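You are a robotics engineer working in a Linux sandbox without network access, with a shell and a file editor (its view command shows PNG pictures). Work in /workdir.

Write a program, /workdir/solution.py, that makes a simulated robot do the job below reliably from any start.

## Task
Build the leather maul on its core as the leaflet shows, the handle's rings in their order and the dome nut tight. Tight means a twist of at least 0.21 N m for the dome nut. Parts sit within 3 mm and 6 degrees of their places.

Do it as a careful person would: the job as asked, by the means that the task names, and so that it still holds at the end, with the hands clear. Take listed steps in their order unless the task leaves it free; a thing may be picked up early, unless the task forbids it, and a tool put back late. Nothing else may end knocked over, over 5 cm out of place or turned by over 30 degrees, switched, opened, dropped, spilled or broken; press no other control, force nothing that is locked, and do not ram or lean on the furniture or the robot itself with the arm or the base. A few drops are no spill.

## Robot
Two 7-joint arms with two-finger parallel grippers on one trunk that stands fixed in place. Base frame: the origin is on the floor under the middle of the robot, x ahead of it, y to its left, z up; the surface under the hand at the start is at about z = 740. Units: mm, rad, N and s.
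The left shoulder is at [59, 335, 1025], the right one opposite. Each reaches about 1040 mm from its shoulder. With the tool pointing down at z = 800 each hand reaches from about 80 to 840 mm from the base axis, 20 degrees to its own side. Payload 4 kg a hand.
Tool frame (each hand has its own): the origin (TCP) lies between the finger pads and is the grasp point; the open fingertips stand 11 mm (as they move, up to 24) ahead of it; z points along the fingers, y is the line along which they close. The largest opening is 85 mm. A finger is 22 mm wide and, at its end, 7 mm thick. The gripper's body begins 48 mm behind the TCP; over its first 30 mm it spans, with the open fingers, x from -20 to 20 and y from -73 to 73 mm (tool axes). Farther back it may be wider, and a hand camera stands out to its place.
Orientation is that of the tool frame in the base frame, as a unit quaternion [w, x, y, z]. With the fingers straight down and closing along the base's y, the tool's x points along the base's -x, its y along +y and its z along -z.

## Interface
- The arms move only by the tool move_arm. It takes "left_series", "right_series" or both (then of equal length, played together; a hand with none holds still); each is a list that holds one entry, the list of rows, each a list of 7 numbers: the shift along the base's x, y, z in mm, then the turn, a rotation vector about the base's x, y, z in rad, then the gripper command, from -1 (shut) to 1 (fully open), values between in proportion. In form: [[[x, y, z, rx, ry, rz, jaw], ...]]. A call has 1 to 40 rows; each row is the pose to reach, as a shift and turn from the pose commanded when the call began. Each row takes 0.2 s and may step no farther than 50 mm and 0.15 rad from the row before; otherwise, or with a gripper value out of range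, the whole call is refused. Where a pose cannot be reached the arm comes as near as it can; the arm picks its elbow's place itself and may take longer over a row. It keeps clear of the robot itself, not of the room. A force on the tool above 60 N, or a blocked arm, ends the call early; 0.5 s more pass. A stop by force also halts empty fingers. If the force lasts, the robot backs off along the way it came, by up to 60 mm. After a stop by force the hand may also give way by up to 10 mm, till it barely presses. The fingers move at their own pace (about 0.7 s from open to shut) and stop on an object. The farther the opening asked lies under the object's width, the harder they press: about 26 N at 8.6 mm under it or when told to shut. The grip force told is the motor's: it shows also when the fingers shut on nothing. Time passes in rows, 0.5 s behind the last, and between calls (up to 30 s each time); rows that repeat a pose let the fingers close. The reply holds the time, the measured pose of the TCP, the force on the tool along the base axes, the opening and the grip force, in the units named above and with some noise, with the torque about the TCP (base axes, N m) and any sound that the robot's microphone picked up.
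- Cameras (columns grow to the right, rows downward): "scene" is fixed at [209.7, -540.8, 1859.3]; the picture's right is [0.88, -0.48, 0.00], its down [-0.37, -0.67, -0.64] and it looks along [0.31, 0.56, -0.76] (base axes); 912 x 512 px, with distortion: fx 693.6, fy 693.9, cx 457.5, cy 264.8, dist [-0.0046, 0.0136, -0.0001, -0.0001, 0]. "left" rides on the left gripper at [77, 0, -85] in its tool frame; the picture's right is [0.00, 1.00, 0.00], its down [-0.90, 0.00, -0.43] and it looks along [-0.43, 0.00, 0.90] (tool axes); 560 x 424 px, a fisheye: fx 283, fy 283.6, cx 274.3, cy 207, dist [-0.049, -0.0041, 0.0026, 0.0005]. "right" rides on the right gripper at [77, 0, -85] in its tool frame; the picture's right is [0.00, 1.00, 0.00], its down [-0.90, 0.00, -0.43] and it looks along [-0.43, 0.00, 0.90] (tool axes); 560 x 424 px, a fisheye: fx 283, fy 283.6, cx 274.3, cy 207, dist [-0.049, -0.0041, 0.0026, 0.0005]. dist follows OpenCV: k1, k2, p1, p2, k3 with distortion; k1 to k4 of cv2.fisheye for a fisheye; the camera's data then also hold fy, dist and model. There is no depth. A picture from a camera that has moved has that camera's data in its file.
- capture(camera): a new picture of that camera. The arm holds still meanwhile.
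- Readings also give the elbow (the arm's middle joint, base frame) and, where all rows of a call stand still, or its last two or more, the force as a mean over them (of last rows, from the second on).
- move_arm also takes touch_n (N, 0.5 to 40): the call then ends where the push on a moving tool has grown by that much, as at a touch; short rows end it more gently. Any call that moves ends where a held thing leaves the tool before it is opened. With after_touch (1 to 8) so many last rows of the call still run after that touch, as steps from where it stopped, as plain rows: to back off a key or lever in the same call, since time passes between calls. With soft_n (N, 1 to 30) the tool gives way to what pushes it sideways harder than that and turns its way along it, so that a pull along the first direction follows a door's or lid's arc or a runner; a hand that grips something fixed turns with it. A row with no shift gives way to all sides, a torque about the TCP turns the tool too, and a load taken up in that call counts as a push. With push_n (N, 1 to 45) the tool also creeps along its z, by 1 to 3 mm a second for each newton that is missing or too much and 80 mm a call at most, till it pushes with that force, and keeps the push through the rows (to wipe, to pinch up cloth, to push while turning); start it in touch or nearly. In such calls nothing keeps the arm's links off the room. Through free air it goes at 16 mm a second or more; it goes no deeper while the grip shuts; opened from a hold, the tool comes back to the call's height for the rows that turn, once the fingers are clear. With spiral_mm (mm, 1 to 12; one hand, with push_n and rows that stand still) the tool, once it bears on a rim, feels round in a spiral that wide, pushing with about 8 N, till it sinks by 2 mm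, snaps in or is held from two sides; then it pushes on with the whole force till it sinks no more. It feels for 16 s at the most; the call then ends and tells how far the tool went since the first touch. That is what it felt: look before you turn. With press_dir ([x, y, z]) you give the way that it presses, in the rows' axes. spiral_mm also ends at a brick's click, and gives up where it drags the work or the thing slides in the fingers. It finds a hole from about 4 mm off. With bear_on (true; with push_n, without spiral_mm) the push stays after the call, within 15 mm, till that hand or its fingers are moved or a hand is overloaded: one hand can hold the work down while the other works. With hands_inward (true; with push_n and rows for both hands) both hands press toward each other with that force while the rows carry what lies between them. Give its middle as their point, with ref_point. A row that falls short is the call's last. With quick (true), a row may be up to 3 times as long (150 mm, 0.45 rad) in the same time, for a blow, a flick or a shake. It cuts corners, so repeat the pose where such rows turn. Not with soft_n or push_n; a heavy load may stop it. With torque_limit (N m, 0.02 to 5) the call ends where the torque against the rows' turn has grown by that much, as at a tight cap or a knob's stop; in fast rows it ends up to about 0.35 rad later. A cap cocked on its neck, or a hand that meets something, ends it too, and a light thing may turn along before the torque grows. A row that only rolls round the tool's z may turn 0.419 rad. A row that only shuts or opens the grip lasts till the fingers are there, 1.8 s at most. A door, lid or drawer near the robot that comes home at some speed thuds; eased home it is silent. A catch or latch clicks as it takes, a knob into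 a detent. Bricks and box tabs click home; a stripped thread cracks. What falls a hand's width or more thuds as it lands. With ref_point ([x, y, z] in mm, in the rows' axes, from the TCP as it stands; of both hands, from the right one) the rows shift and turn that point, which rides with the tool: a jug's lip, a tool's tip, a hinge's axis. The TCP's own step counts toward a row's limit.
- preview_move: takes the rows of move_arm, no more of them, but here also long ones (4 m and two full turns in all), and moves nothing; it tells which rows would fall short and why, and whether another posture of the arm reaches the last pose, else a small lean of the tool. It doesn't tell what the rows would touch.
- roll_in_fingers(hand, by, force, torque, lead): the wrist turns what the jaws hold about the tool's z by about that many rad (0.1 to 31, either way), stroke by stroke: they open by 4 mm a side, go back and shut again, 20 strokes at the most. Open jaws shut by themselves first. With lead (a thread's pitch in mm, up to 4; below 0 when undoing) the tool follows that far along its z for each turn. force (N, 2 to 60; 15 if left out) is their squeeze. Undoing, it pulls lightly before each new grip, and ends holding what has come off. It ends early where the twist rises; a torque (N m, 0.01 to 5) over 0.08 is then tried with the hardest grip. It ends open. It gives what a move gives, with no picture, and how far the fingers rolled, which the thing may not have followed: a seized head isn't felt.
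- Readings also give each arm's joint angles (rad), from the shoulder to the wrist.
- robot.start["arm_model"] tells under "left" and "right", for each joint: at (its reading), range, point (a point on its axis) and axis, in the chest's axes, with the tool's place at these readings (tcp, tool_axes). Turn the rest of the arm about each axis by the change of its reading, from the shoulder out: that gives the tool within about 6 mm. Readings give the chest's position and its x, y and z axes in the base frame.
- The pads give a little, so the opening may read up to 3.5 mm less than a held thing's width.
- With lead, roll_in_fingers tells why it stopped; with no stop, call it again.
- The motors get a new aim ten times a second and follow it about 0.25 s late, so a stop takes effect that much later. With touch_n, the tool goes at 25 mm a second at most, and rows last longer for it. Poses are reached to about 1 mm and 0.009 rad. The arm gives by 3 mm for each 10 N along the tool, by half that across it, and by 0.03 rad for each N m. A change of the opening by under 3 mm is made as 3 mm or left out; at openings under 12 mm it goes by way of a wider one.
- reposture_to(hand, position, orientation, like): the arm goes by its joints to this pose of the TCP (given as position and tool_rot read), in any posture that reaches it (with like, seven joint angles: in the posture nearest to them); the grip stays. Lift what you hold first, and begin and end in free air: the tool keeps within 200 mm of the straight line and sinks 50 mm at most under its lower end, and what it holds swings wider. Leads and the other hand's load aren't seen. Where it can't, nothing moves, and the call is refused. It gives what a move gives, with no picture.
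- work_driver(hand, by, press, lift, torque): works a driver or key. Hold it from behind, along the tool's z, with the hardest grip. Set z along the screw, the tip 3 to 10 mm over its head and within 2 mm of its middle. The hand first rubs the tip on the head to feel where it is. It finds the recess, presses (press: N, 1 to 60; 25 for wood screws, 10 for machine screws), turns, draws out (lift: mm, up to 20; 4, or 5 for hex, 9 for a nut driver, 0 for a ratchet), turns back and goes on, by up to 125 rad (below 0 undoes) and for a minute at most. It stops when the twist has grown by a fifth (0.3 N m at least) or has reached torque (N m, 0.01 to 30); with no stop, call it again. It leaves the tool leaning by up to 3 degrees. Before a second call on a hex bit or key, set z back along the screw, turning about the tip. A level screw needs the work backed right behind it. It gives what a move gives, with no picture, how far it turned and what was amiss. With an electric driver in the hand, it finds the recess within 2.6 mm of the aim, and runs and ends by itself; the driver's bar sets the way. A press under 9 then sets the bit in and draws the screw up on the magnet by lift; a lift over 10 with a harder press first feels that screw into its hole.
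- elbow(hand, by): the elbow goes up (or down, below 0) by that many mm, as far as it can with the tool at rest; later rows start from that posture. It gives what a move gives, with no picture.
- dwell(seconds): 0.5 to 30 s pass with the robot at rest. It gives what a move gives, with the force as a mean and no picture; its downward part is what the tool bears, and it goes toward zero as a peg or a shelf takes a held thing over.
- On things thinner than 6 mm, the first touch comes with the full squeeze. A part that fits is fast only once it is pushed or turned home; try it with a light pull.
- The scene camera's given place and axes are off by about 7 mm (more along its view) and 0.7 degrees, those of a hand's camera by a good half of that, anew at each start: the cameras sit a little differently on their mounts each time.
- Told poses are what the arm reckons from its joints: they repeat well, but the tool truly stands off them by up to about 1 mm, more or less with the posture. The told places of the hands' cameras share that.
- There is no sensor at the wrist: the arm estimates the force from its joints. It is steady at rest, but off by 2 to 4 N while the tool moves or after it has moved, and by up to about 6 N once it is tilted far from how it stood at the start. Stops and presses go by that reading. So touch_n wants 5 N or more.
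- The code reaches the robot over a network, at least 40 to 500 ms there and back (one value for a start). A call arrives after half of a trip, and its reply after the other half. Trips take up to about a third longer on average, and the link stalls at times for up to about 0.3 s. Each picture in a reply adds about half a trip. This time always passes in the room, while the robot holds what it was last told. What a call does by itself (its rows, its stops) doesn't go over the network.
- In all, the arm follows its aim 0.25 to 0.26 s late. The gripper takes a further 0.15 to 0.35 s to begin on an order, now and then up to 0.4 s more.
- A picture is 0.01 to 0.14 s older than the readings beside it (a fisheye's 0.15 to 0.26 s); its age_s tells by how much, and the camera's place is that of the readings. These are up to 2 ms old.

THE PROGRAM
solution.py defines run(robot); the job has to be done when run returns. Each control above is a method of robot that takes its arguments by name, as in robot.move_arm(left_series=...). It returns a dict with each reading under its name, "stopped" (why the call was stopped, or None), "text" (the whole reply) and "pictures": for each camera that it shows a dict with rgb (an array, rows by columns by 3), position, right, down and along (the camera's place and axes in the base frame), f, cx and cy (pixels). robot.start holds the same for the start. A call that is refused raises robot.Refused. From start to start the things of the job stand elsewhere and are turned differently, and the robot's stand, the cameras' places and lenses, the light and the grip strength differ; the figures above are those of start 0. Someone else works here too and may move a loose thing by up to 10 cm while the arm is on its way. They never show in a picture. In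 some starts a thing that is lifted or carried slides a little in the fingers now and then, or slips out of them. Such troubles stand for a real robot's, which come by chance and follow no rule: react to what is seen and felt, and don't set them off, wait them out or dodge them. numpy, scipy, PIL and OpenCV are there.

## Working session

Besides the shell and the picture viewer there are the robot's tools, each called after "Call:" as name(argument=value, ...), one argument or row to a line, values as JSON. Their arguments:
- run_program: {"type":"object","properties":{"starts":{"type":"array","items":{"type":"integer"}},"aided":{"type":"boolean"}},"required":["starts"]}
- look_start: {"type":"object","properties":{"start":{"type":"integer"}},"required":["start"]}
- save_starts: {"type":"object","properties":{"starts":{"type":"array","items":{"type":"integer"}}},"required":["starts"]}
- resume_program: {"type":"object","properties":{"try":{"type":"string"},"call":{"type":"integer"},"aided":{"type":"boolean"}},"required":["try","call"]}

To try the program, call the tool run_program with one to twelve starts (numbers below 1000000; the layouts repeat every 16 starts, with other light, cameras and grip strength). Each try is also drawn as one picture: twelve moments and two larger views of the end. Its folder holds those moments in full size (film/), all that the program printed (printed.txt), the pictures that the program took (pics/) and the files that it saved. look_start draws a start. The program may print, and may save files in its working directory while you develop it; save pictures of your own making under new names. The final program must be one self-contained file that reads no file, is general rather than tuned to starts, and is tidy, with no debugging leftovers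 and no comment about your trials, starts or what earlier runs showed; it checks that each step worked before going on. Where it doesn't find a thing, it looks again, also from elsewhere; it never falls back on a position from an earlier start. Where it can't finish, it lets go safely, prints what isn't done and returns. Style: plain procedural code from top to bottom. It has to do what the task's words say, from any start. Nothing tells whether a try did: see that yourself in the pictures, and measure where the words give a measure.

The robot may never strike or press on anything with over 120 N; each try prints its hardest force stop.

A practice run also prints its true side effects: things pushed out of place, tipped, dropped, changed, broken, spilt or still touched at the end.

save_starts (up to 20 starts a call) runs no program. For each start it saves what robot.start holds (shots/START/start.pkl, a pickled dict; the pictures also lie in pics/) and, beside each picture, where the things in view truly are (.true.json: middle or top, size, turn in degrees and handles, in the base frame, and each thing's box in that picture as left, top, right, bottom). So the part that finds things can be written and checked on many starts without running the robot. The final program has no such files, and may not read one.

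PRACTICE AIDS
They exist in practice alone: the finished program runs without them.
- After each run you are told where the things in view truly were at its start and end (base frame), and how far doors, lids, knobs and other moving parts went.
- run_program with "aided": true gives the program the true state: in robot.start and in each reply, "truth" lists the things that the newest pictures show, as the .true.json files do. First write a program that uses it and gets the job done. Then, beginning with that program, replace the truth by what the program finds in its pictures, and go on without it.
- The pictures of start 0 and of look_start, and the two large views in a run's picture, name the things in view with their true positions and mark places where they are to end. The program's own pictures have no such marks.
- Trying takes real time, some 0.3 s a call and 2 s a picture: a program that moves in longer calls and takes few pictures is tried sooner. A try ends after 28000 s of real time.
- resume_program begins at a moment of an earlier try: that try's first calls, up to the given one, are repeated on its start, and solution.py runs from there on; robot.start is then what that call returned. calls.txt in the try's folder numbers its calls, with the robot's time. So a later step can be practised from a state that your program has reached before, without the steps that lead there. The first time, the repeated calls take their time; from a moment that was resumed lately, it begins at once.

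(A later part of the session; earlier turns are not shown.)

```bash
cd /workdir && ls && wc -l src/*.py && cat mk.sh exp.sh && cat src/a_head.py src/b_camera.py
```

```text
__pycache__
benchs.py
cal0.py
chk.py
cm.py
dev.py
exp
exp.sh
g1.py
g2.py
gr.py
jobs.pkl
k1.py
ld.py
lib.py
m0.pkl
m2.py
mk.sh
mont.py
o0.txt
o11.txt
o15.txt
o7.txt
p1.py
p2.py
p3.py
p4.py
p5.py
p6.py
pics
rp.py
runs
shots
side.py
solution.py
spots.pkl
src
src_v1
start0
t0.py
t1.py
t2.py
t3.py
t4.py
t5.py
tr.py
v
vv.py
   60 src/a_head.py
   96 src/b_camera.py
  364 src/c_arm.py
  205 src/d_see.py
  113 src/e_plan.py
  347 src/f_work.py
  128 src/g_nut.py
   46 src/survey_dev.py
   56 src/z_dev.py
 1415 total
cd /workdir; cat src/a_head.py src/b_camera.py src/c_arm.py src/d_see.py src/e_plan.py src/f_work.py src/g_nut.py > solution.py
[ "$1" = final ] || cat src/z_dev.py >> solution.py
python -m py_compile solution.py
cd /workdir; sh mk.sh; cat exp/base.py exp/$1.py >> solution.py; python -m py_compile solution.py
"""Build the stacked leather maul on its core.

One hand does the work.  It leans so that its camera looks straight down and the core passes
between the gripper's body and the camera; so every part is led down the core to its place.
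Units: mm, degrees for headings and leans, N.  A pose is (x, y, z, heading, lean): the heading
is the side of the hand's camera, and the fingers lean toward it.
"""
from types import SimpleNamespace as Record

import cv2
import numpy as np
from scipy.optimize import least_squares
from scipy.spatial.transform import Rotation

# The parts (radius, height) and the leaflet's order.
SIZE = {"head": (27.0, 64.0), "guard": (21.0, 8.0), "black": (13.0, 12.0), "red": (14.5, 12.0),
        "beige": (16.0, 12.0), "brown": (17.5, 12.0), "pommel": (18.0, 12.0), "nut": (14.5, 22.0)}
ORDER = ["head", "guard", "black", "red", "beige", "brown", "brown", "beige", "red", "black",
         "pommel", "nut"]
RIM_HEIGHT = {kind: height for kind, (_, height) in SIZE.items()} | {"nut": 15.0}
HOLE_RADIUS = 5.2

# How the parts look beside the mat, as logarithms: green, red over green, green over blue.
TINTS = [("head", (0.8, 0.15, 0.18)), ("guard", (0.45, 0.35, 0.95)), ("guard", (1.0, 0.1, 0.5)),
         ("black", (-0.7, 0.17, 0.13)), ("red", (-0.5, 1.0, 0.16)), ("beige", (0.45, 0.32, 0.49)),
         ("brown", (-0.3, 0.55, 0.46)), ("pommel", (0.65, 0.13, 0.1)), ("nut", (0.15, 0.41, 1.04))]

# The core; heights are over the bench top.
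FLANGE_RADIUS, FLANGE_HEIGHT = 24.0, 34.0
TIP_RADIUS, TIP_HEIGHT = 4.2, 226.5
THREAD_LENGTH, THREAD_PITCH = 12.0, 1.5
TWISTS = (0.32, 0.32, 0.28, 0.28, 0.25, 0.25, 0.23)  # N m, asked in turn while the pads slip

# The workplace, from the core: "back" runs away from the bench's front edge, "left" to the wall.
BENCH_TOP = 740.0
MAT_SIZE, MAT_MIDDLE = (360.0, 444.0), -40.0
FRONT_EDGE, WALL = -250.0, 320.0
STATIONS = np.array([(-120, 110, 400), (-120, -110, 400), (60, -110, 390), (60, 110, 390)], float)

# The arm and the hand.
CAMERA = np.array([77.0, 0.0, -85.0])
WRIST_TO_TCP = 310.0
ELBOW_LEAN = -30.0
ELBOW_FOLD, WRIST_STRAIGHT = 2.12, 0.12  # rad; postures beyond these are avoided
LEAN, OTHER_LEANS = 24.0, [0.0, 12.0, -10.0, 24.0, 36.0, 48.0, -20.0]
GRIP_HEIGHT = {"head": 43.0, "nut": 3.0}  # of the fingertips over the part's underside
HOVER = 70.0
BRACKET_CLEAR = 117.0  # how far the TCP may go under the core's tip

ATTEMPTS = 8
UP = np.array([0.0, 0.0, 1.0])
NO_LOAD = np.zeros((0, 4))


class Mishap(Exception):
    """A step went wrong, and may be tried again."""


class Trouble(Exception):
    """The job cannot go on."""


# ---------------------------------------------------------------- cameras

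def make_view(picture, mount=np.zeros(6), hidden=None):
    """A picture with its camera's pose, corrected by the mount's shift and turn.

    `hidden` marks the pixels that the hand itself takes up."""
    axes = np.array([picture["right"], picture["down"], picture["along"]], float).T
    return Record(picture=picture, hidden=hidden,
                  position=picture["position"] + axes @ mount[:3],
                  axes=axes @ Rotation.from_rotvec(mount[3:]).as_matrix())


def project(view, points):
    """Pixels of points given in the base frame."""
    lens, k = view.picture, view.picture["dist"]
    x, y, z = np.moveaxis((points - view.position) @ view.axes, -1, 0)
    across = np.hypot(x, y) + 1e-9
    if lens["model"] == "fisheye":
        angle = np.arctan2(across, z)
        out = angle * np.polyval([k[3], k[2], k[1], k[0], 1.0], angle ** 2)
    else:
        slope = across / np.maximum(z, 1e-3)
        out = slope * np.polyval([k[4], k[1], k[0], 1.0], slope ** 2)
    return np.stack([lens["f"] * out * x / across + lens["cx"],
                     lens["fy"] * out * y / across + lens["cy"]], -1)


def colours_at(view, points):
    """Colours at a grid of points, and which of the points the picture covers."""
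    pixels = np.clip(project(view, points), -1e4, 1e4).astype(np.float32)
    u, v = pixels[..., 0], pixels[..., 1]
    image = view.picture["rgb"]
    rows, columns = image.shape[:2]
    seen = (u > 2) & (u < columns - 3) & (v > 2) & (v < rows - 3)
    if view.picture["model"] == "fisheye":
        seen &= np.hypot(u - view.picture["cx"], v - view.picture["cy"]) < 0.95 * view.picture["f"]
    if view.hidden is not None:
        seen &= cv2.remap(view.hidden, u, v, cv2.INTER_NEAREST) == 0
    return np.maximum(cv2.remap(np.float32(image), u, v, cv2.INTER_CUBIC), 0), seen


def flat_grid(middle, heading, half_sizes, step, height):
    """Level grid of points; its first index runs along the heading, its second to the left."""
    ahead, left = (np.arange(-half, half + step / 2, step) for half in half_sizes)
    c, s = np.cos(np.radians(heading)), np.sin(np.radians(heading))
    ahead, left = np.meshgrid(ahead, left, indexing="ij")
    return np.stack([middle[0] + c * ahead - s * left, middle[1] + s * ahead + c * left,
                     np.full(ahead.shape, float(height))], -1)


def direction(heading):
    return np.array([np.cos(np.radians(heading)), np.sin(np.radians(heading)), 0.0])


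# ---------------------------------------------------------------- the workplace

def blueness(rgb):
    rgb = np.maximum(rgb, 0)
    return np.log((rgb[..., 2] + 5) / (rgb[..., 0] + 5))


def wood_blueness(view):
    """The blueness that the bench's wood has under this camera's colour cast."""
    rgb = cv2.blur(np.float32(view.picture["rgb"]), (5, 5))[::4, ::4].reshape(-1, 3)
    low, middle = np.percentile(blueness(rgb[(rgb.mean(1) > 50) & (rgb.max(1) < 250)]), [5, 50])
    return max(low, middle - 0.45)


def find_mat(views, middle, reach, headings, step):
    """The blue mat's middle and heading, and the share of it that the views show."""
    ground = flat_grid(middle, 0, (reach + 320, reach + 320), step, BENCH_TOP)
    votes = np.zeros(ground.shape[:2], np.float32)
    for view in views:
        rgb, seen = colours_at(view, ground)
        blue = blueness(cv2.blur(rgb, (3, 3))) - wood_blueness(view)
        votes += seen * ((blue > 0.6) * 1.0 - (blue < 0.3))
    votes = np.clip(votes, -1, 1)
    inner = tuple(int(size / step / 2) * 2 + 1 for size in MAT_SIZE[::-1])
    outer = tuple(size + 2 * int(28 / step) for size in inner)
    best = None
    for heading in headings:
        grid = flat_grid(middle, heading, (reach + 320, reach + 320), step, BENCH_TOP)
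        index = ((grid - ground[0, 0]) / step).astype(np.float32)
        turned = cv2.remap(votes, index[..., 1], index[..., 0], cv2.INTER_LINEAR)
        inside = cv2.boxFilter(turned, -1, inner, normalize=False, borderType=cv2.BORDER_CONSTANT)
        around = cv2.boxFilter(turned, -1, outer, normalize=False, borderType=cv2.BORDER_CONSTANT)
        score = 2 * inside - around
        at = np.unravel_index(score.argmax(), score.shape)
        if best is None or score[at] > best[0]:
            best = (score[at], grid[at], heading, inside[at] / np.prod(inner))
    _, place, heading, share = best
    if direction(heading) @ place < 0:
        heading += 180
    return place, (heading + 180) % 360 - 180, share
```

```bash
cd /workdir && cat src/c_arm.py
```

```text
# ---------------------------------------------------------------- the arm and the hand

def tool_axes(heading, lean):
    """The tool's axes as columns; works on arrays of headings and leans."""
    heading, lean = np.broadcast_arrays(np.radians(heading), np.radians(lean))
    c, s = np.cos(heading), np.sin(heading)
    x = np.stack([np.cos(lean) * c, np.cos(lean) * s, np.sin(lean)], -1)
    y = np.stack([s, -c, 0 * c], -1)
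    return np.stack([x, y, np.cross(x, y)], -1)


def fingertip_reach(gap):
    """How far the fingertips stand ahead of the TCP at this opening."""
    return np.sqrt(57.15 ** 2 - (gap / 2 - 4.9) ** 2) - 32.0


def hand_spheres(gap):
    """Spheres (x, y, z, radius in the tool frame) that cover the hand."""
    tip, pad = fingertip_reach(gap), gap / 2
    spheres = []
    for side in (-1, 1):
        spheres += [(x, side * (pad + 3.5), tip - 3.5, 4) for x in (-8, -4, 0, 4, 8)]
        spheres += [(x, side * (pad + 6.5), tip - z, 7) for x in (-5, 5) for z in (12, 21, 30, 39)]
        low, high = np.array([pad + 21, tip - 50]), np.array([58 + gap / 17, -64])
        for y, z in (low, (low + high) / 2, high, (pad + 4, -32), (30, -62)):
            spheres += [(x, side * y, z, 12) for x in (-9, 9)]
    spheres += [(0, 0, -66, 20), (0, 0, -88, 24), (-43, 0, -96, 21), (-43, 0, -112, 21),
                (52, 0, -116, 10), (82, 0, -101, 25)]
    spheres += [(0, 0, z, 44) for z in (-122, -150, -180, -210, -240, -270)]
    spheres += [(64, y, -158, 22) for y in (-28, 0, 28)]
    return np.array(spheres, float)


def make_arm(start, hand):
    """The arm's kinematic model in the base frame, with the pose and opening it is told to hold."""
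    model = start["arm_model"][hand]
    chest, chest_axes = np.array(start["chest position"]), np.array(start["chest axes"]).T
    axes = np.array(model["axis"]) @ chest_axes.T
    arm = Record(hand=hand, at=np.array(model["at"]), limits=np.array(model["range"]),
                 points=np.array(model["point"]) @ chest_axes.T + chest,
                 axes=axes / np.linalg.norm(axes, axis=1, keepdims=True),
                 tcp=chest_axes @ model["tcp"] + chest,
                 tool=chest_axes @ np.array(model["tool_axes"]).T, gap=85.0, load=NO_LOAD)
    take_reading(arm, start)
    adopt_posture(arm)
    return arm


def outward(arm, point):
    """The heading from the arm's shoulder to a point."""
    return np.degrees(np.arctan2(point[1] - arm.points[0, 1], point[0] - arm.points[0, 0]))


def take_reading(arm, reply):
    w, x, y, z = reply[arm.hand + "_tool_rot"]
    arm.position = np.array(reply[arm.hand + "_position"])
    arm.rotation = Rotation.from_quat([x, y, z, w]).as_matrix()
    arm.joints = np.array(reply[arm.hand + "_joint angles"])
    arm.opening = reply[arm.hand + "_finger_gap"]


def adopt_reading(arm):
    """Take the measured pose for the commanded one."""
    heading = np.degrees(np.arctan2(arm.rotation[0, 1], -arm.rotation[1, 1]))
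    heading += 360 * round((arm.pose[3] - heading) / 360)
    lean = np.degrees(np.arctan2(arm.rotation[2, 0], -arm.rotation[2, 2]))
    arm.pose = np.array([*arm.position, heading, lean])
    arm.told_rotation = arm.rotation


def adopt_posture(arm):
    """Adopt the reading, with headings counted so that the last joint is in the middle of its
    range when the hand's camera faces away from the shoulder."""
    roll = np.degrees(arm.axes[6, 2] * arm.joints[6])
    arm.pose = np.array([*arm.position, outward(arm, arm.position) + roll, 0.0])
    adopt_reading(arm)


def forward(arm, joints):
    """TCP, tool axes, joint points and joint axes for rows of joint angles."""
    turn = np.tile(np.eye(3), (len(joints), 1, 1))
    shift = np.zeros((len(joints), 3))
    points, axes = [], []
    for point, axis, change in zip(arm.points, arm.axes, (joints - arm.at).T):
        points.append(turn @ point + shift)
        axes.append(turn @ axis)
        turn = turn @ Rotation.from_rotvec(change[:, None] * axis).as_matrix()
        shift = points[-1] - turn @ point
    return turn @ arm.tcp + shift, turn @ arm.tool, np.stack(points, 1), np.stack(axes, 1)


def follow(arm, joints, poses, swivel=0.0):
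    """Joint angles after a short step to the poses, by least joint motion, and the miss in mm.

    A swivel (rad) also swings the elbow round the line from shoulder to wrist."""
    wanted = tool_axes(poses[:, 3], poses[:, 4])
    for attempt in range(4):
        tcp, tool, points, axes = forward(arm, joints)
        twist = Rotation.from_matrix(wanted @ tool.transpose(0, 2, 1)).as_rotvec()
        miss = np.hstack([(poses[:, :3] - tcp) / 300, twist])
        if attempt == 3:
            return joints, 300 * np.linalg.norm(miss, axis=1)
        rates = np.concatenate([np.cross(axes, poses[:, None, :3] - points) / 300, axes], 2)
        square = rates.transpose(0, 2, 1) @ rates + 1e-3 * np.eye(6)
        change = (rates @ np.linalg.solve(square, miss[..., None]))[..., 0]
        if swivel and attempt == 0:
            idle = np.linalg.svd(rates)[0][:, :, 6]
            change += swivel * idle * np.sign(idle[:, :1] * arm.axes[0, 2])
        joints = joints + np.clip(change, -0.4, 0.4)


def arm_spheres(arm, joints, gap):
    """Centres and radii of spheres that cover the arm and its hand, for rows of joint angles."""
    tcp, tool, points, _ = forward(arm, joints)
    hand = np.vstack([hand_spheres(gap), arm.load])
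    shoulder, elbow, wrist = points[:, 1], points[:, 3], points[:, 5]
    links = [shoulder + (elbow - shoulder) * t for t in (0.4, 0.7, 1.0)]
    links += [elbow + (wrist - elbow) * t for t in (0.25, 0.5, 0.75, 1.0)]
    centres = np.concatenate([tcp[:, None] + hand[:, :3] @ tool.transpose(0, 2, 1),
                              np.stack(links, 1)], 1)
    return centres, np.r_[hand[:, 3], 70, 75, 80, 70, 60, 60, 60]


# ---------------------------------------------------------------- keeping clear

def on_bench(job, points):
    """Back, left and up from the foot of the core."""
    offset = points - [job.core[0], job.core[1], job.top]
    return offset @ direction(job.heading), offset @ direction(job.heading + 90), offset[..., 2]


def bench_point(job, back, left, up=0.0):
    foot = np.array([job.core[0], job.core[1], job.top])
    return foot + back * direction(job.heading) + left * direction(job.heading + 90) + up * UP


def behind_leaflet(job, back, left):
    foot, slant = job.leaflet
    return (back - foot) * np.cos(np.radians(slant)) + left * np.sin(np.radians(slant))


def outside(*distances):
    """Distance from the body that lies where all these signed distances are negative."""
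    distances = np.stack(np.broadcast_arrays(*distances))
    return np.linalg.norm(np.maximum(distances, 0), axis=0) + np.minimum(distances.max(0), 0)


def clearance(job, centres, radii, spare=None):
    """The least room round the spheres (last axis), leaving the part `spare` out of account."""
    back, left, up = on_bench(job, centres)
    behind = behind_leaflet(job, back, left)
    fixed = [WALL - 8 - left,
             outside(0.5 * up - 0.866 * behind, up - 270, -left - 270) - 5,
             outside(0.5 * up - 0.866 * (back - 135), up - 270, left + 270) - 5,
             outside(up - 26, left + 275),
             outside(abs(back) - 41, abs(left) - 51, up - 12),
             outside(abs(back - 15) - 46, abs(left) - 31, up - FLANGE_HEIGHT),
             np.where(radii > 10, outside(up, FRONT_EDGE - back), 1e3)]
    axis = np.hypot(back, left)
    fixed.append(outside(axis - 5, up - TIP_HEIGHT))
    height = FLANGE_HEIGHT
    for kind in job.built:
        height += SIZE[kind][1]
        fixed.append(outside(axis - SIZE[kind][0], up - height))
    for part in job.parts:
        if part is not spare:
            radius, height = SIZE[part.kind]
            if part.axis[2] < 0.5:
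                radius, height = np.hypot(radius, height / 2), 2 * radius
            apart = np.linalg.norm(centres[..., :2] - part.place[:2], axis=-1)
            fixed.append(outside(apart - radius, up - height))
    for centre, radius in zip(*job.idle_arm):
        fixed.append(np.linalg.norm(centres - centre, axis=-1) - radius - 20)
    return (np.min(fixed, axis=0) - radii).min(-1)


def rehearse(job, arm, pose, joints, routes, gap, spare=None):
    """Play routes (route, waypoint, pose) on the model, from a pose and its joint angles.

    Gives for each route the least clearance, the least margin to a joint's end (rad; negative
    where the arm would fall short) and the last joint angles."""
    joints = np.broadcast_to(joints, (len(routes), 7))
    last = np.broadcast_to(pose, (len(routes), 5))
    room, margin = np.full(len(routes), 1e3), np.full(len(routes), 1e3)
    for goal in routes.transpose(1, 0, 2):
        count = int(np.ceil((abs(goal - last) / [25, 25, 25, 10, 8]).max())) + 1
        for t in np.linspace(0, 1, count + 1)[1:]:
            joints, miss = follow(arm, joints, last + (goal - last) * t)
            to_end = np.minimum(joints - arm.limits[:, 0], arm.limits[:, 1] - joints).min(1)
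            awkward = np.minimum(ELBOW_FOLD - joints[:, 3], abs(joints[:, 5]) - WRIST_STRAIGHT)
            margin = np.minimum(margin, np.where(miss < 2, np.minimum(to_end, awkward), -1))
            room = np.minimum(room, clearance(job, *arm_spheres(arm, joints, gap), spare))
        last = goal
    return room, margin, joints


# ---------------------------------------------------------------- moving

def send(job, arm, rows, **options):
    reply = job.robot.move_arm(**{arm.hand + "_series": [np.asarray(rows, float).tolist()]}, **options)
    take_reading(arm, reply)
    return reply


def jaw(gap):
    return float(np.clip(gap / 42.6 - 1, -1, 1))


def work_fingers(job, gap):
    job.arm.gap = gap
    send(job, job.arm, [[0, 0, 0, 0, 0, 0, jaw(gap)]] * 4)


def move(job, pose, gap=None, step=40.0, hold=1, arm=None, **options):
    """Go straight to a pose, by `step` mm a row at most.  Gives the reason for a stop, or None."""
    arm = arm or job.arm
    arm.gap = arm.gap if gap is None else gap
    pose = np.array(pose, float)
    while True:
        way = pose - arm.pose
        count = int(np.ceil(max(np.linalg.norm(way[:3]) / step, np.hypot(*way[3:]) / 7, 1)))
        shares = np.minimum(np.arange(1, count + hold + 1) / count, 1)[:40]
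        poses = arm.pose + shares[:, None] * way
        wanted = tool_axes(poses[:, 3], poses[:, 4])
        turns = Rotation.from_matrix(wanted @ arm.told_rotation.T).as_rotvec()
        rows = np.c_[poses[:, :3] - arm.pose[:3], turns, np.full(len(poses), jaw(arm.gap))]
        stopped = send(job, arm, rows, **options)["stopped"]
        if stopped and "row's line" in stopped:
            share = (arm.position - arm.pose[:3]) @ way[:3] / max(way[:3] @ way[:3], 1e-6)
            arm.pose = arm.pose + np.clip(share, 0, 1) * way
        else:
            arm.pose = poses[-1]
        arm.told_rotation = tool_axes(*arm.pose[3:])
        twist = Rotation.from_matrix(arm.rotation @ arm.told_rotation.T).magnitude()
        astray = np.linalg.norm(arm.position - arm.pose[:3]) > 1.2 or twist > 0.01
        if astray or (stopped and "measured one" in stopped):
            adopt_reading(arm)
        if stopped or shares[-1] == 1:
            return stopped


def raised(pose, by):
    return np.array(pose, float) + [0, 0, by, 0, 0]


def find_route(job, goal, then=None, gap=None, spare=None):
    """The shortest clear route (up, across, down) to a pose, or None.

    With `then`, the arm must also be able to go on straight from there to that pose."""
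    arm = job.arm
    lifts = (0, 70, 150, 240)
    routes = np.array([[raised(arm.pose, up), raised(goal, down), goal]
                       for up in lifts for down in lifts])
    gap = arm.gap if gap is None else gap
    room_now = clearance(job, *arm_spheres(arm, arm.joints[None], gap))[0]
    room, margin, joints = rehearse(job, arm, arm.pose, arm.joints, routes, gap)
    good = (room > min(10, room_now - 2)) & (margin > 0.03)
    if then is not None and good.any():
        onward = np.tile(then, (len(routes), 1, 1))
        unladen = Record(**vars(arm) | {"load": NO_LOAD})
        tight, margin, _ = rehearse(job, unladen, goal, joints, onward, gap, spare)
        good &= (tight > 2) & (margin > 0.03)
    length = np.linalg.norm(np.diff(routes[..., :3], axis=1, prepend=np.tile(
        arm.pose[:3], (len(routes), 1, 1))), axis=2).sum(1)
    cost = length - 12 * np.minimum(room, 30)
    return routes[np.where(good, cost, np.inf).argmin()] if good.any() else None


def travel(job, route):
    """Follow a route through free air."""
    for pose in route:
        if abs(pose - job.arm.pose).max() > 0.01:
            stopped = move(job, pose)
            if stopped or np.linalg.norm(job.arm.position - pose[:3]) > 10:
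                raise Mishap(f"the arm did not get through ({stopped or 'out of reach'})")


def go_to(job, pose):
    route = find_route(job, pose)
    if route is None:
        tend_elbow(job, 10)
        route = find_route(job, pose)
    if route is None:
        raise Mishap("there is no clear way for the arm")
    travel(job, route)


def elbow_lean(arm, joints):
    """How far (mm) the elbow stands to the left of the upright plane through shoulder and wrist."""
    points = forward(arm, joints[None])[2][0]
    return (points[3] - points[1]) @ direction(outward(arm, points[5]) + 90)


def upright_posture(arm, pose):
    """Joint angles for a pose, with the elbow up and a little away from the wall."""
    way, hand_sign = outward(arm, pose), arm.axes[0, 2]
    joints = np.array([[hand_sign * np.radians(way), 0.5, 0, 1.3, 0, 1.3,
                        hand_sign * np.radians(pose[3] - way)]])
    for _ in range(3):
        joints = follow(arm, joints, pose[None])[0]
    for _ in range(40):
        tries = [joints] + [follow(arm, joints, pose[None], swivel)[0] for swivel in (-0.04, 0.04)]
        best = np.argmin([abs(elbow_lean(arm, tried[0]) - ELBOW_LEAN) for tried in tries])
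        if best == 0:
            break
        joints = tries[best]
    return joints[0]


def take_upright_posture(job, poses):
    """Go by the joints to the upright posture at whichever of these poses is safest to get to."""
    arm, choices = job.arm, []
    for pose in poses:
        joints = upright_posture(arm, pose)
        room = clearance(job, *arm_spheres(arm, np.linspace(arm.joints, joints, 21), arm.gap))
        if room.min() > min(room[0] - 3, 10) and (abs(joints) < arm.limits[:, 1] - 0.05).all():
            choices.append((-np.minimum(room, 40).mean(), len(choices), pose, joints))
    for _, _, pose, joints in sorted(choices):
        x, y, z, w = Rotation.from_matrix(tool_axes(*pose[3:])).as_quat().tolist()
        try:
            reply = job.robot.reposture_to(hand=arm.hand, position=pose[:3].tolist(),
                                           orientation=[w, x, y, z], like=joints.tolist())
        except job.robot.Refused:
            continue
        take_reading(arm, reply)
        arm.pose = pose
        adopt_reading(arm)
        return


def tend_elbow(job, leeway=30):
    """Bring the elbow back up if it has strayed."""
    if abs(elbow_lean(job.arm, job.arm.joints) - ELBOW_LEAN) > leeway:
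        take_upright_posture(job, [job.arm.pose, raised(job.arm.pose, 50)])


def unwind(job):
    """From any starting posture, get the hand over the bench's front with its camera outward."""
    arm = job.arm
    for share in (0.3, 1.0):
        poses = []
        for back in (-80, -20):
            for left in (0, 50, 100):
                point = bench_point(job, back, left, 370)
                heading = arm.pose[3] + share * (outward(arm, point) - arm.pose[3])
                poses.append(np.array([*point, heading, 0.0]))
        take_upright_posture(job, poses)


def park(job, arm):
    """Draw the idle arm back to where it is farthest from the work."""
    shoulder, now = arm.points[0], outward(arm, arm.position)
    poses = [[*(shoulder + 340 * direction(way))[:2], 1150, arm.pose[3] + way - now, 0]
             for way in np.arange(-60, 61, 10)]
    room, margin, _ = rehearse(job, arm, arm.pose, arm.joints, np.array(poses)[:, None], arm.gap)
    other = job.arm.points[0]
    lane = np.linspace(other, bench_point(job, -100, -200), 8)[:, :2]
    apart = np.linalg.norm(np.array(poses)[:, None, :2] - lane, axis=2).min(1)
    best = np.argmax(np.minimum(apart, 450) + np.minimum(room, 60) * 10 - 1e4 * (margin < 0.01))
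    move(job, poses[best], arm=arm)
    centres, radii = arm_spheres(arm, arm.joints[None], arm.gap)
    job.idle_arm = (centres[0, radii > 20], radii[radii > 20])
```

```bash
cd /workdir && cat src/d_see.py
```

```text
# ---------------------------------------------------------------- seeing round things

def hand_shadow(view, position, rotation, gap):
    """The pixels that the fingers and the gripper's body cover."""
    hidden = np.zeros(view.picture["rgb"].shape[:2], np.uint8)
    for *centre, radius in hand_spheres(gap):
        if centre[2] > -70:
            point = position + rotation @ centre
            size = view.picture["f"] * np.arcsin(radius / np.linalg.norm(point - view.position))
            cv2.circle(hidden, np.int32(project(view, point)).tolist(), int(size), 1, -1)
    return hidden


def circle_scores(view, grid, step, radii):
    """For each radius and grid point, how well the edges round the point run along that circle."""
    rgb, seen = colours_at(view, grid)
    logs = cv2.GaussianBlur(np.log(rgb + 20), (0, 0), 0.8)
    d0, d1 = np.gradient(logs, axis=(0, 1))
    weight = seen / ((d0 ** 2 + d1 ** 2).sum(-1) + 0.035 ** 2)
    even = np.float32((d0 ** 2 - d1 ** 2).sum(-1) * weight)
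    odd = np.float32((2 * d0 * d1).sum(-1) * weight)
    scores = []
    for radius in radii:
        half = int(radius / step) + 3
        a, b = np.mgrid[-half:half + 1, -half:half + 1]
        band = np.exp(-(np.hypot(a, b) - radius / step) ** 2 / 1.5)
        band, angle = band / band.sum(), 2 * np.arctan2(b, a)
        scores.append(cv2.filter2D(even, -1, band * np.cos(angle))
                      + cv2.filter2D(odd, -1, band * np.sin(angle)))
    return np.array(scores)


def fit_circle(view, centre, radius, span=2.5):
    """Fit a level circle to the edge near a guess.  Gives centre, radius and the share that fits."""
    centre = np.array(centre, float)
    angles = np.radians(np.arange(0, 360, 5))
    spokes = np.stack([np.cos(angles), np.sin(angles), 0 * angles], -1)
    terms = np.c_[spokes[:, :2], np.ones(len(spokes))]
    pixel = np.linalg.norm(centre - view.position) / view.picture["f"]
    for reach in (span, 1.5 * pixel + 0.5, 1.2 * pixel + 0.3):
        offsets = np.linspace(-reach, reach, 31)
        points = centre + spokes[:, None] * (radius + offsets)[:, None]
        (inner, seen), (outer, _) = (colours_at(view, points + spokes[:, None] * side * pixel)
                                     for side in (-0.7, 0.7))
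        contrast = np.linalg.norm(np.sqrt(outer + 10) - np.sqrt(inner + 10), axis=-1)
        contrast = cv2.blur(np.vstack([contrast[-1:], contrast, contrast[:1]]), (3, 3))[1:-1]
        peak = contrast.argmax(1)
        valid = seen.all(1) & (peak > 0) & (peak < len(offsets) - 1) & (contrast.max(1) > 0.25)
        if valid.sum() < 15:
            return centre, radius, 0.0
        weights = valid * 1.0
        for _ in range(8):
            change = np.linalg.lstsq(terms * weights[:, None], offsets[peak] * weights, rcond=None)[0]
            errors = (offsets[peak] - terms @ change) / pixel
            weights = valid / np.sqrt(1 + (errors / 0.3) ** 2)
        centre[:2] += change[:2]
        radius += change[2]
    return centre, radius, np.mean(valid & (abs(errors) < 0.5))


def band_colour(view, centre, inner, outer):
    """The median colour between two radii."""
    angles = np.radians(np.arange(0, 360, 10))
    spokes = np.stack([np.cos(angles), np.sin(angles), 0 * angles], -1)
    rgb, seen = colours_at(view, centre + spokes[:, None] * np.linspace(inner, outer, 5)[:, None])
    return np.median(rgb[seen] if seen.any() else rgb[:, 0], axis=0)


def peaks(score, floor, apart):
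    """Indices of the local maxima above a floor."""
    highest = cv2.dilate(score, np.ones((2 * apart + 1,) * 2, np.uint8))
    return zip(*np.nonzero((score == highest) & (score > floor)))


def mismatch(job, view, centre, radius):
    """For each kind of part, how badly a circle's size and colour agree with it."""
    logs = np.log((band_colour(view, centre, 7, radius - 2) + 3) / (job.mat_colour + 3))
    tint = np.array([logs[1], logs[0] - logs[1], logs[1] - logs[2]])
    costs = {}
    for kind, typical in TINTS:
        errors = np.r_[(tint - typical) / [0.3, 0.09, 0.11], (radius - 0.3 - SIZE[kind][0]) / 0.9]
        costs[kind] = min(errors @ errors, costs.get(kind, np.inf))
    return costs


def in_plain_sight(job, view, point):
    """Whether a point over the bench is hidden by neither the hand, the core nor a leaflet."""
    back, left, _ = on_bench(job, point)
    if not (FRONT_EDGE < back and -300 < left < WALL and behind_leaflet(job, back, left) < 0):
        return False
    back, left, up = on_bench(job, np.linspace(point, view.position, 120))
    beside = np.hypot(back, left)
    return (beside[0] > 42 and not ((beside < 12) & (up < TIP_HEIGHT + 5)).any()
            and colours_at(view, point[None, None])[1].all())


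def spot_parts(job, view, middle, reach):
    """The parts that one picture shows standing on the bench within reach of a point."""
    step = (view.position[2] - job.top) / 320
    spots = []
    for height, radii in ((11.0, (13, 14.5, 16, 17.75, 21)), (64.0, (27,))):
        grid = flat_grid(middle, job.heading, (reach + 30, reach + 30), step, job.top + height)
        scores = circle_scores(view, grid, step, radii)
        for at in peaks(scores.max(0), 0.55, int(12 / step)):
            down = view.position - grid[at]
            if np.hypot(*down[:2]) > down[2] or not in_plain_sight(job, view, grid[at]):
                continue
            centre, radius, fit = fit_circle(view, grid[at], radii[scores[:, at[0], at[1]].argmax()])
            kind, cost = min(mismatch(job, view, centre, radius).items(), key=lambda item: item[1])
            if kind == "head" and find_disc(view, centre, HOLE_RADIUS, 2)[1] < 0.6:
                continue
            if cost < 16 and fit > 0.3 and (kind == "head") == (height > 30):
                centre = view.position + (centre - view.position) * (
                    (job.top + RIM_HEIGHT[kind] - view.position[2]) / (centre[2] - view.position[2]))
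                weight = fit * (down[2] / (down @ down) * 400) ** 2
                spots.append(Record(kind=kind, place=centre, fit=fit, weight=weight, view=view))
    return spots


def make_part(kind, place, axis=UP, **more):
    """A loose part; `reachable` tells that the finished stack would not be in the hand's way."""
    return Record(kind=kind, place=place, axis=axis, reachable=False, **more)


def gather(spots):
    """Join the sightings of several pictures into parts, the best seen first."""
    groups = []
    for spot in sorted(spots, key=lambda spot: -spot.weight):
        near = [group for group in groups if np.linalg.norm((group[0].place - spot.place)[:2]) < 20]
        if near:
            near[0].append(spot)
        else:
            groups.append([spot])
    parts = []
    for group in groups:
        kind = max(SIZE, key=lambda kind: sum(spot.weight for spot in group if spot.kind == kind))
        group = [spot for spot in group if spot.kind == kind]
        weights = [spot.weight for spot in group]
        place = np.average([spot.place for spot in group], axis=0, weights=weights)
        parts.append(make_part(kind, place, weight=sum(weights), spots=group))
    return sorted(parts, key=lambda part: -part.weight)


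def find_leaflet(job, views):
    """Where the leaflet's foot stands behind the core, and how it is turned."""
    best = (-np.inf, 0, 0)
    for slant in np.arange(-20, 20.1, 2):
        grid = flat_grid(bench_point(job, 245, 0), job.heading + slant, (110, 120), 2, job.top)
        paper, count = 0, 0
        for view in views:
            rgb, seen = colours_at(view, grid)
            bluer = blueness(rgb) - blueness(job.mat_colour)
            paper = paper + (seen * (bluer > -0.48) * (bluer < -0.1)).sum(1)
            count = count + seen.sum(1)
        rise = np.correlate(paper / np.maximum(count, 30), [-1] * 8 + [2] * 4, "valid")
        at = rise.argmax()
        best = max(best, (rise[at], 245 + (2 * at + 15 - 110) / np.cos(np.radians(slant)), slant))
    return best[1:] if best[0] > 3 else job.leaflet


def find_disc(view, guess, radius, reach):
    """The middle of a level disc near a guess, and the share of its edge that fits."""
    step = np.linalg.norm(guess - view.position) / view.picture["f"] * 0.8
    margin = int(radius / step) + 4
    grid = flat_grid(guess, 0, (reach + margin * step,) * 2, step, guess[2])
    inside = np.s_[margin:-margin, margin:-margin]
    score = circle_scores(view, grid, step, [radius])[0][inside]
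    at = np.unravel_index(score.argmax(), score.shape)
    centre, found, fit = fit_circle(view, grid[inside][at], radius, span=2 * step)
    return centre, fit * (abs(found - radius) < 2 * step)


def fit_mount(job, views):
    """Find the hand camera's true seat, the bench's height and the core from the first survey."""
    marks = [part.spots for part in gather([spot for view in views for spot in
                                            spot_parts(job, view, bench_point(job, 0, 0), 290)])
             if part.kind not in ("nut", "head", "black")]
    flange = []
    for view in views:
        centre, fit = find_disc(view, bench_point(job, 0, 0, FLANGE_HEIGHT), FLANGE_RADIUS, 25)
        flange.append(Record(place=centre, fit=fit, view=view))
    marks = [[spot for spot in spots if spot.fit > 0.6] for spots in [flange] + marks]
    if len(marks[0]) < 2:
        raise Mishap("the core is not to be seen")
    marks = [spots for spots in marks if len(spots) > 1]
    first = np.array([spots[0].place for spots in marks])
    sightings = []
    for view in views:
        seen = [(n, project(view, spot.place)) for n, spots in enumerate(marks) for spot in spots
                if spot.view is view]
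        if seen:
            sightings.append((view.picture, [n for n, _ in seen], np.array([at for _, at in seen])))

    def misses(unknowns):
        mount, rise = unknowns[:6], unknowns[6]
        points = first + np.c_[unknowns[7:].reshape(-1, 2), np.full(len(first), rise)]
        pixels = [(project(make_view(picture, mount), points[which]) - at).ravel() / 0.3
                  for picture, which, at in sightings]
        return np.concatenate(pixels + [mount[:3] / 5, mount[3:] / 0.008, [rise / 0.3]])

    found = least_squares(misses, np.zeros(7 + 2 * len(first)), loss="cauchy", f_scale=2,
                          x_scale="jac").x
    job.mount, job.top, job.core = found[:6], job.top + found[6], first[0, :2] + found[7:9]
```

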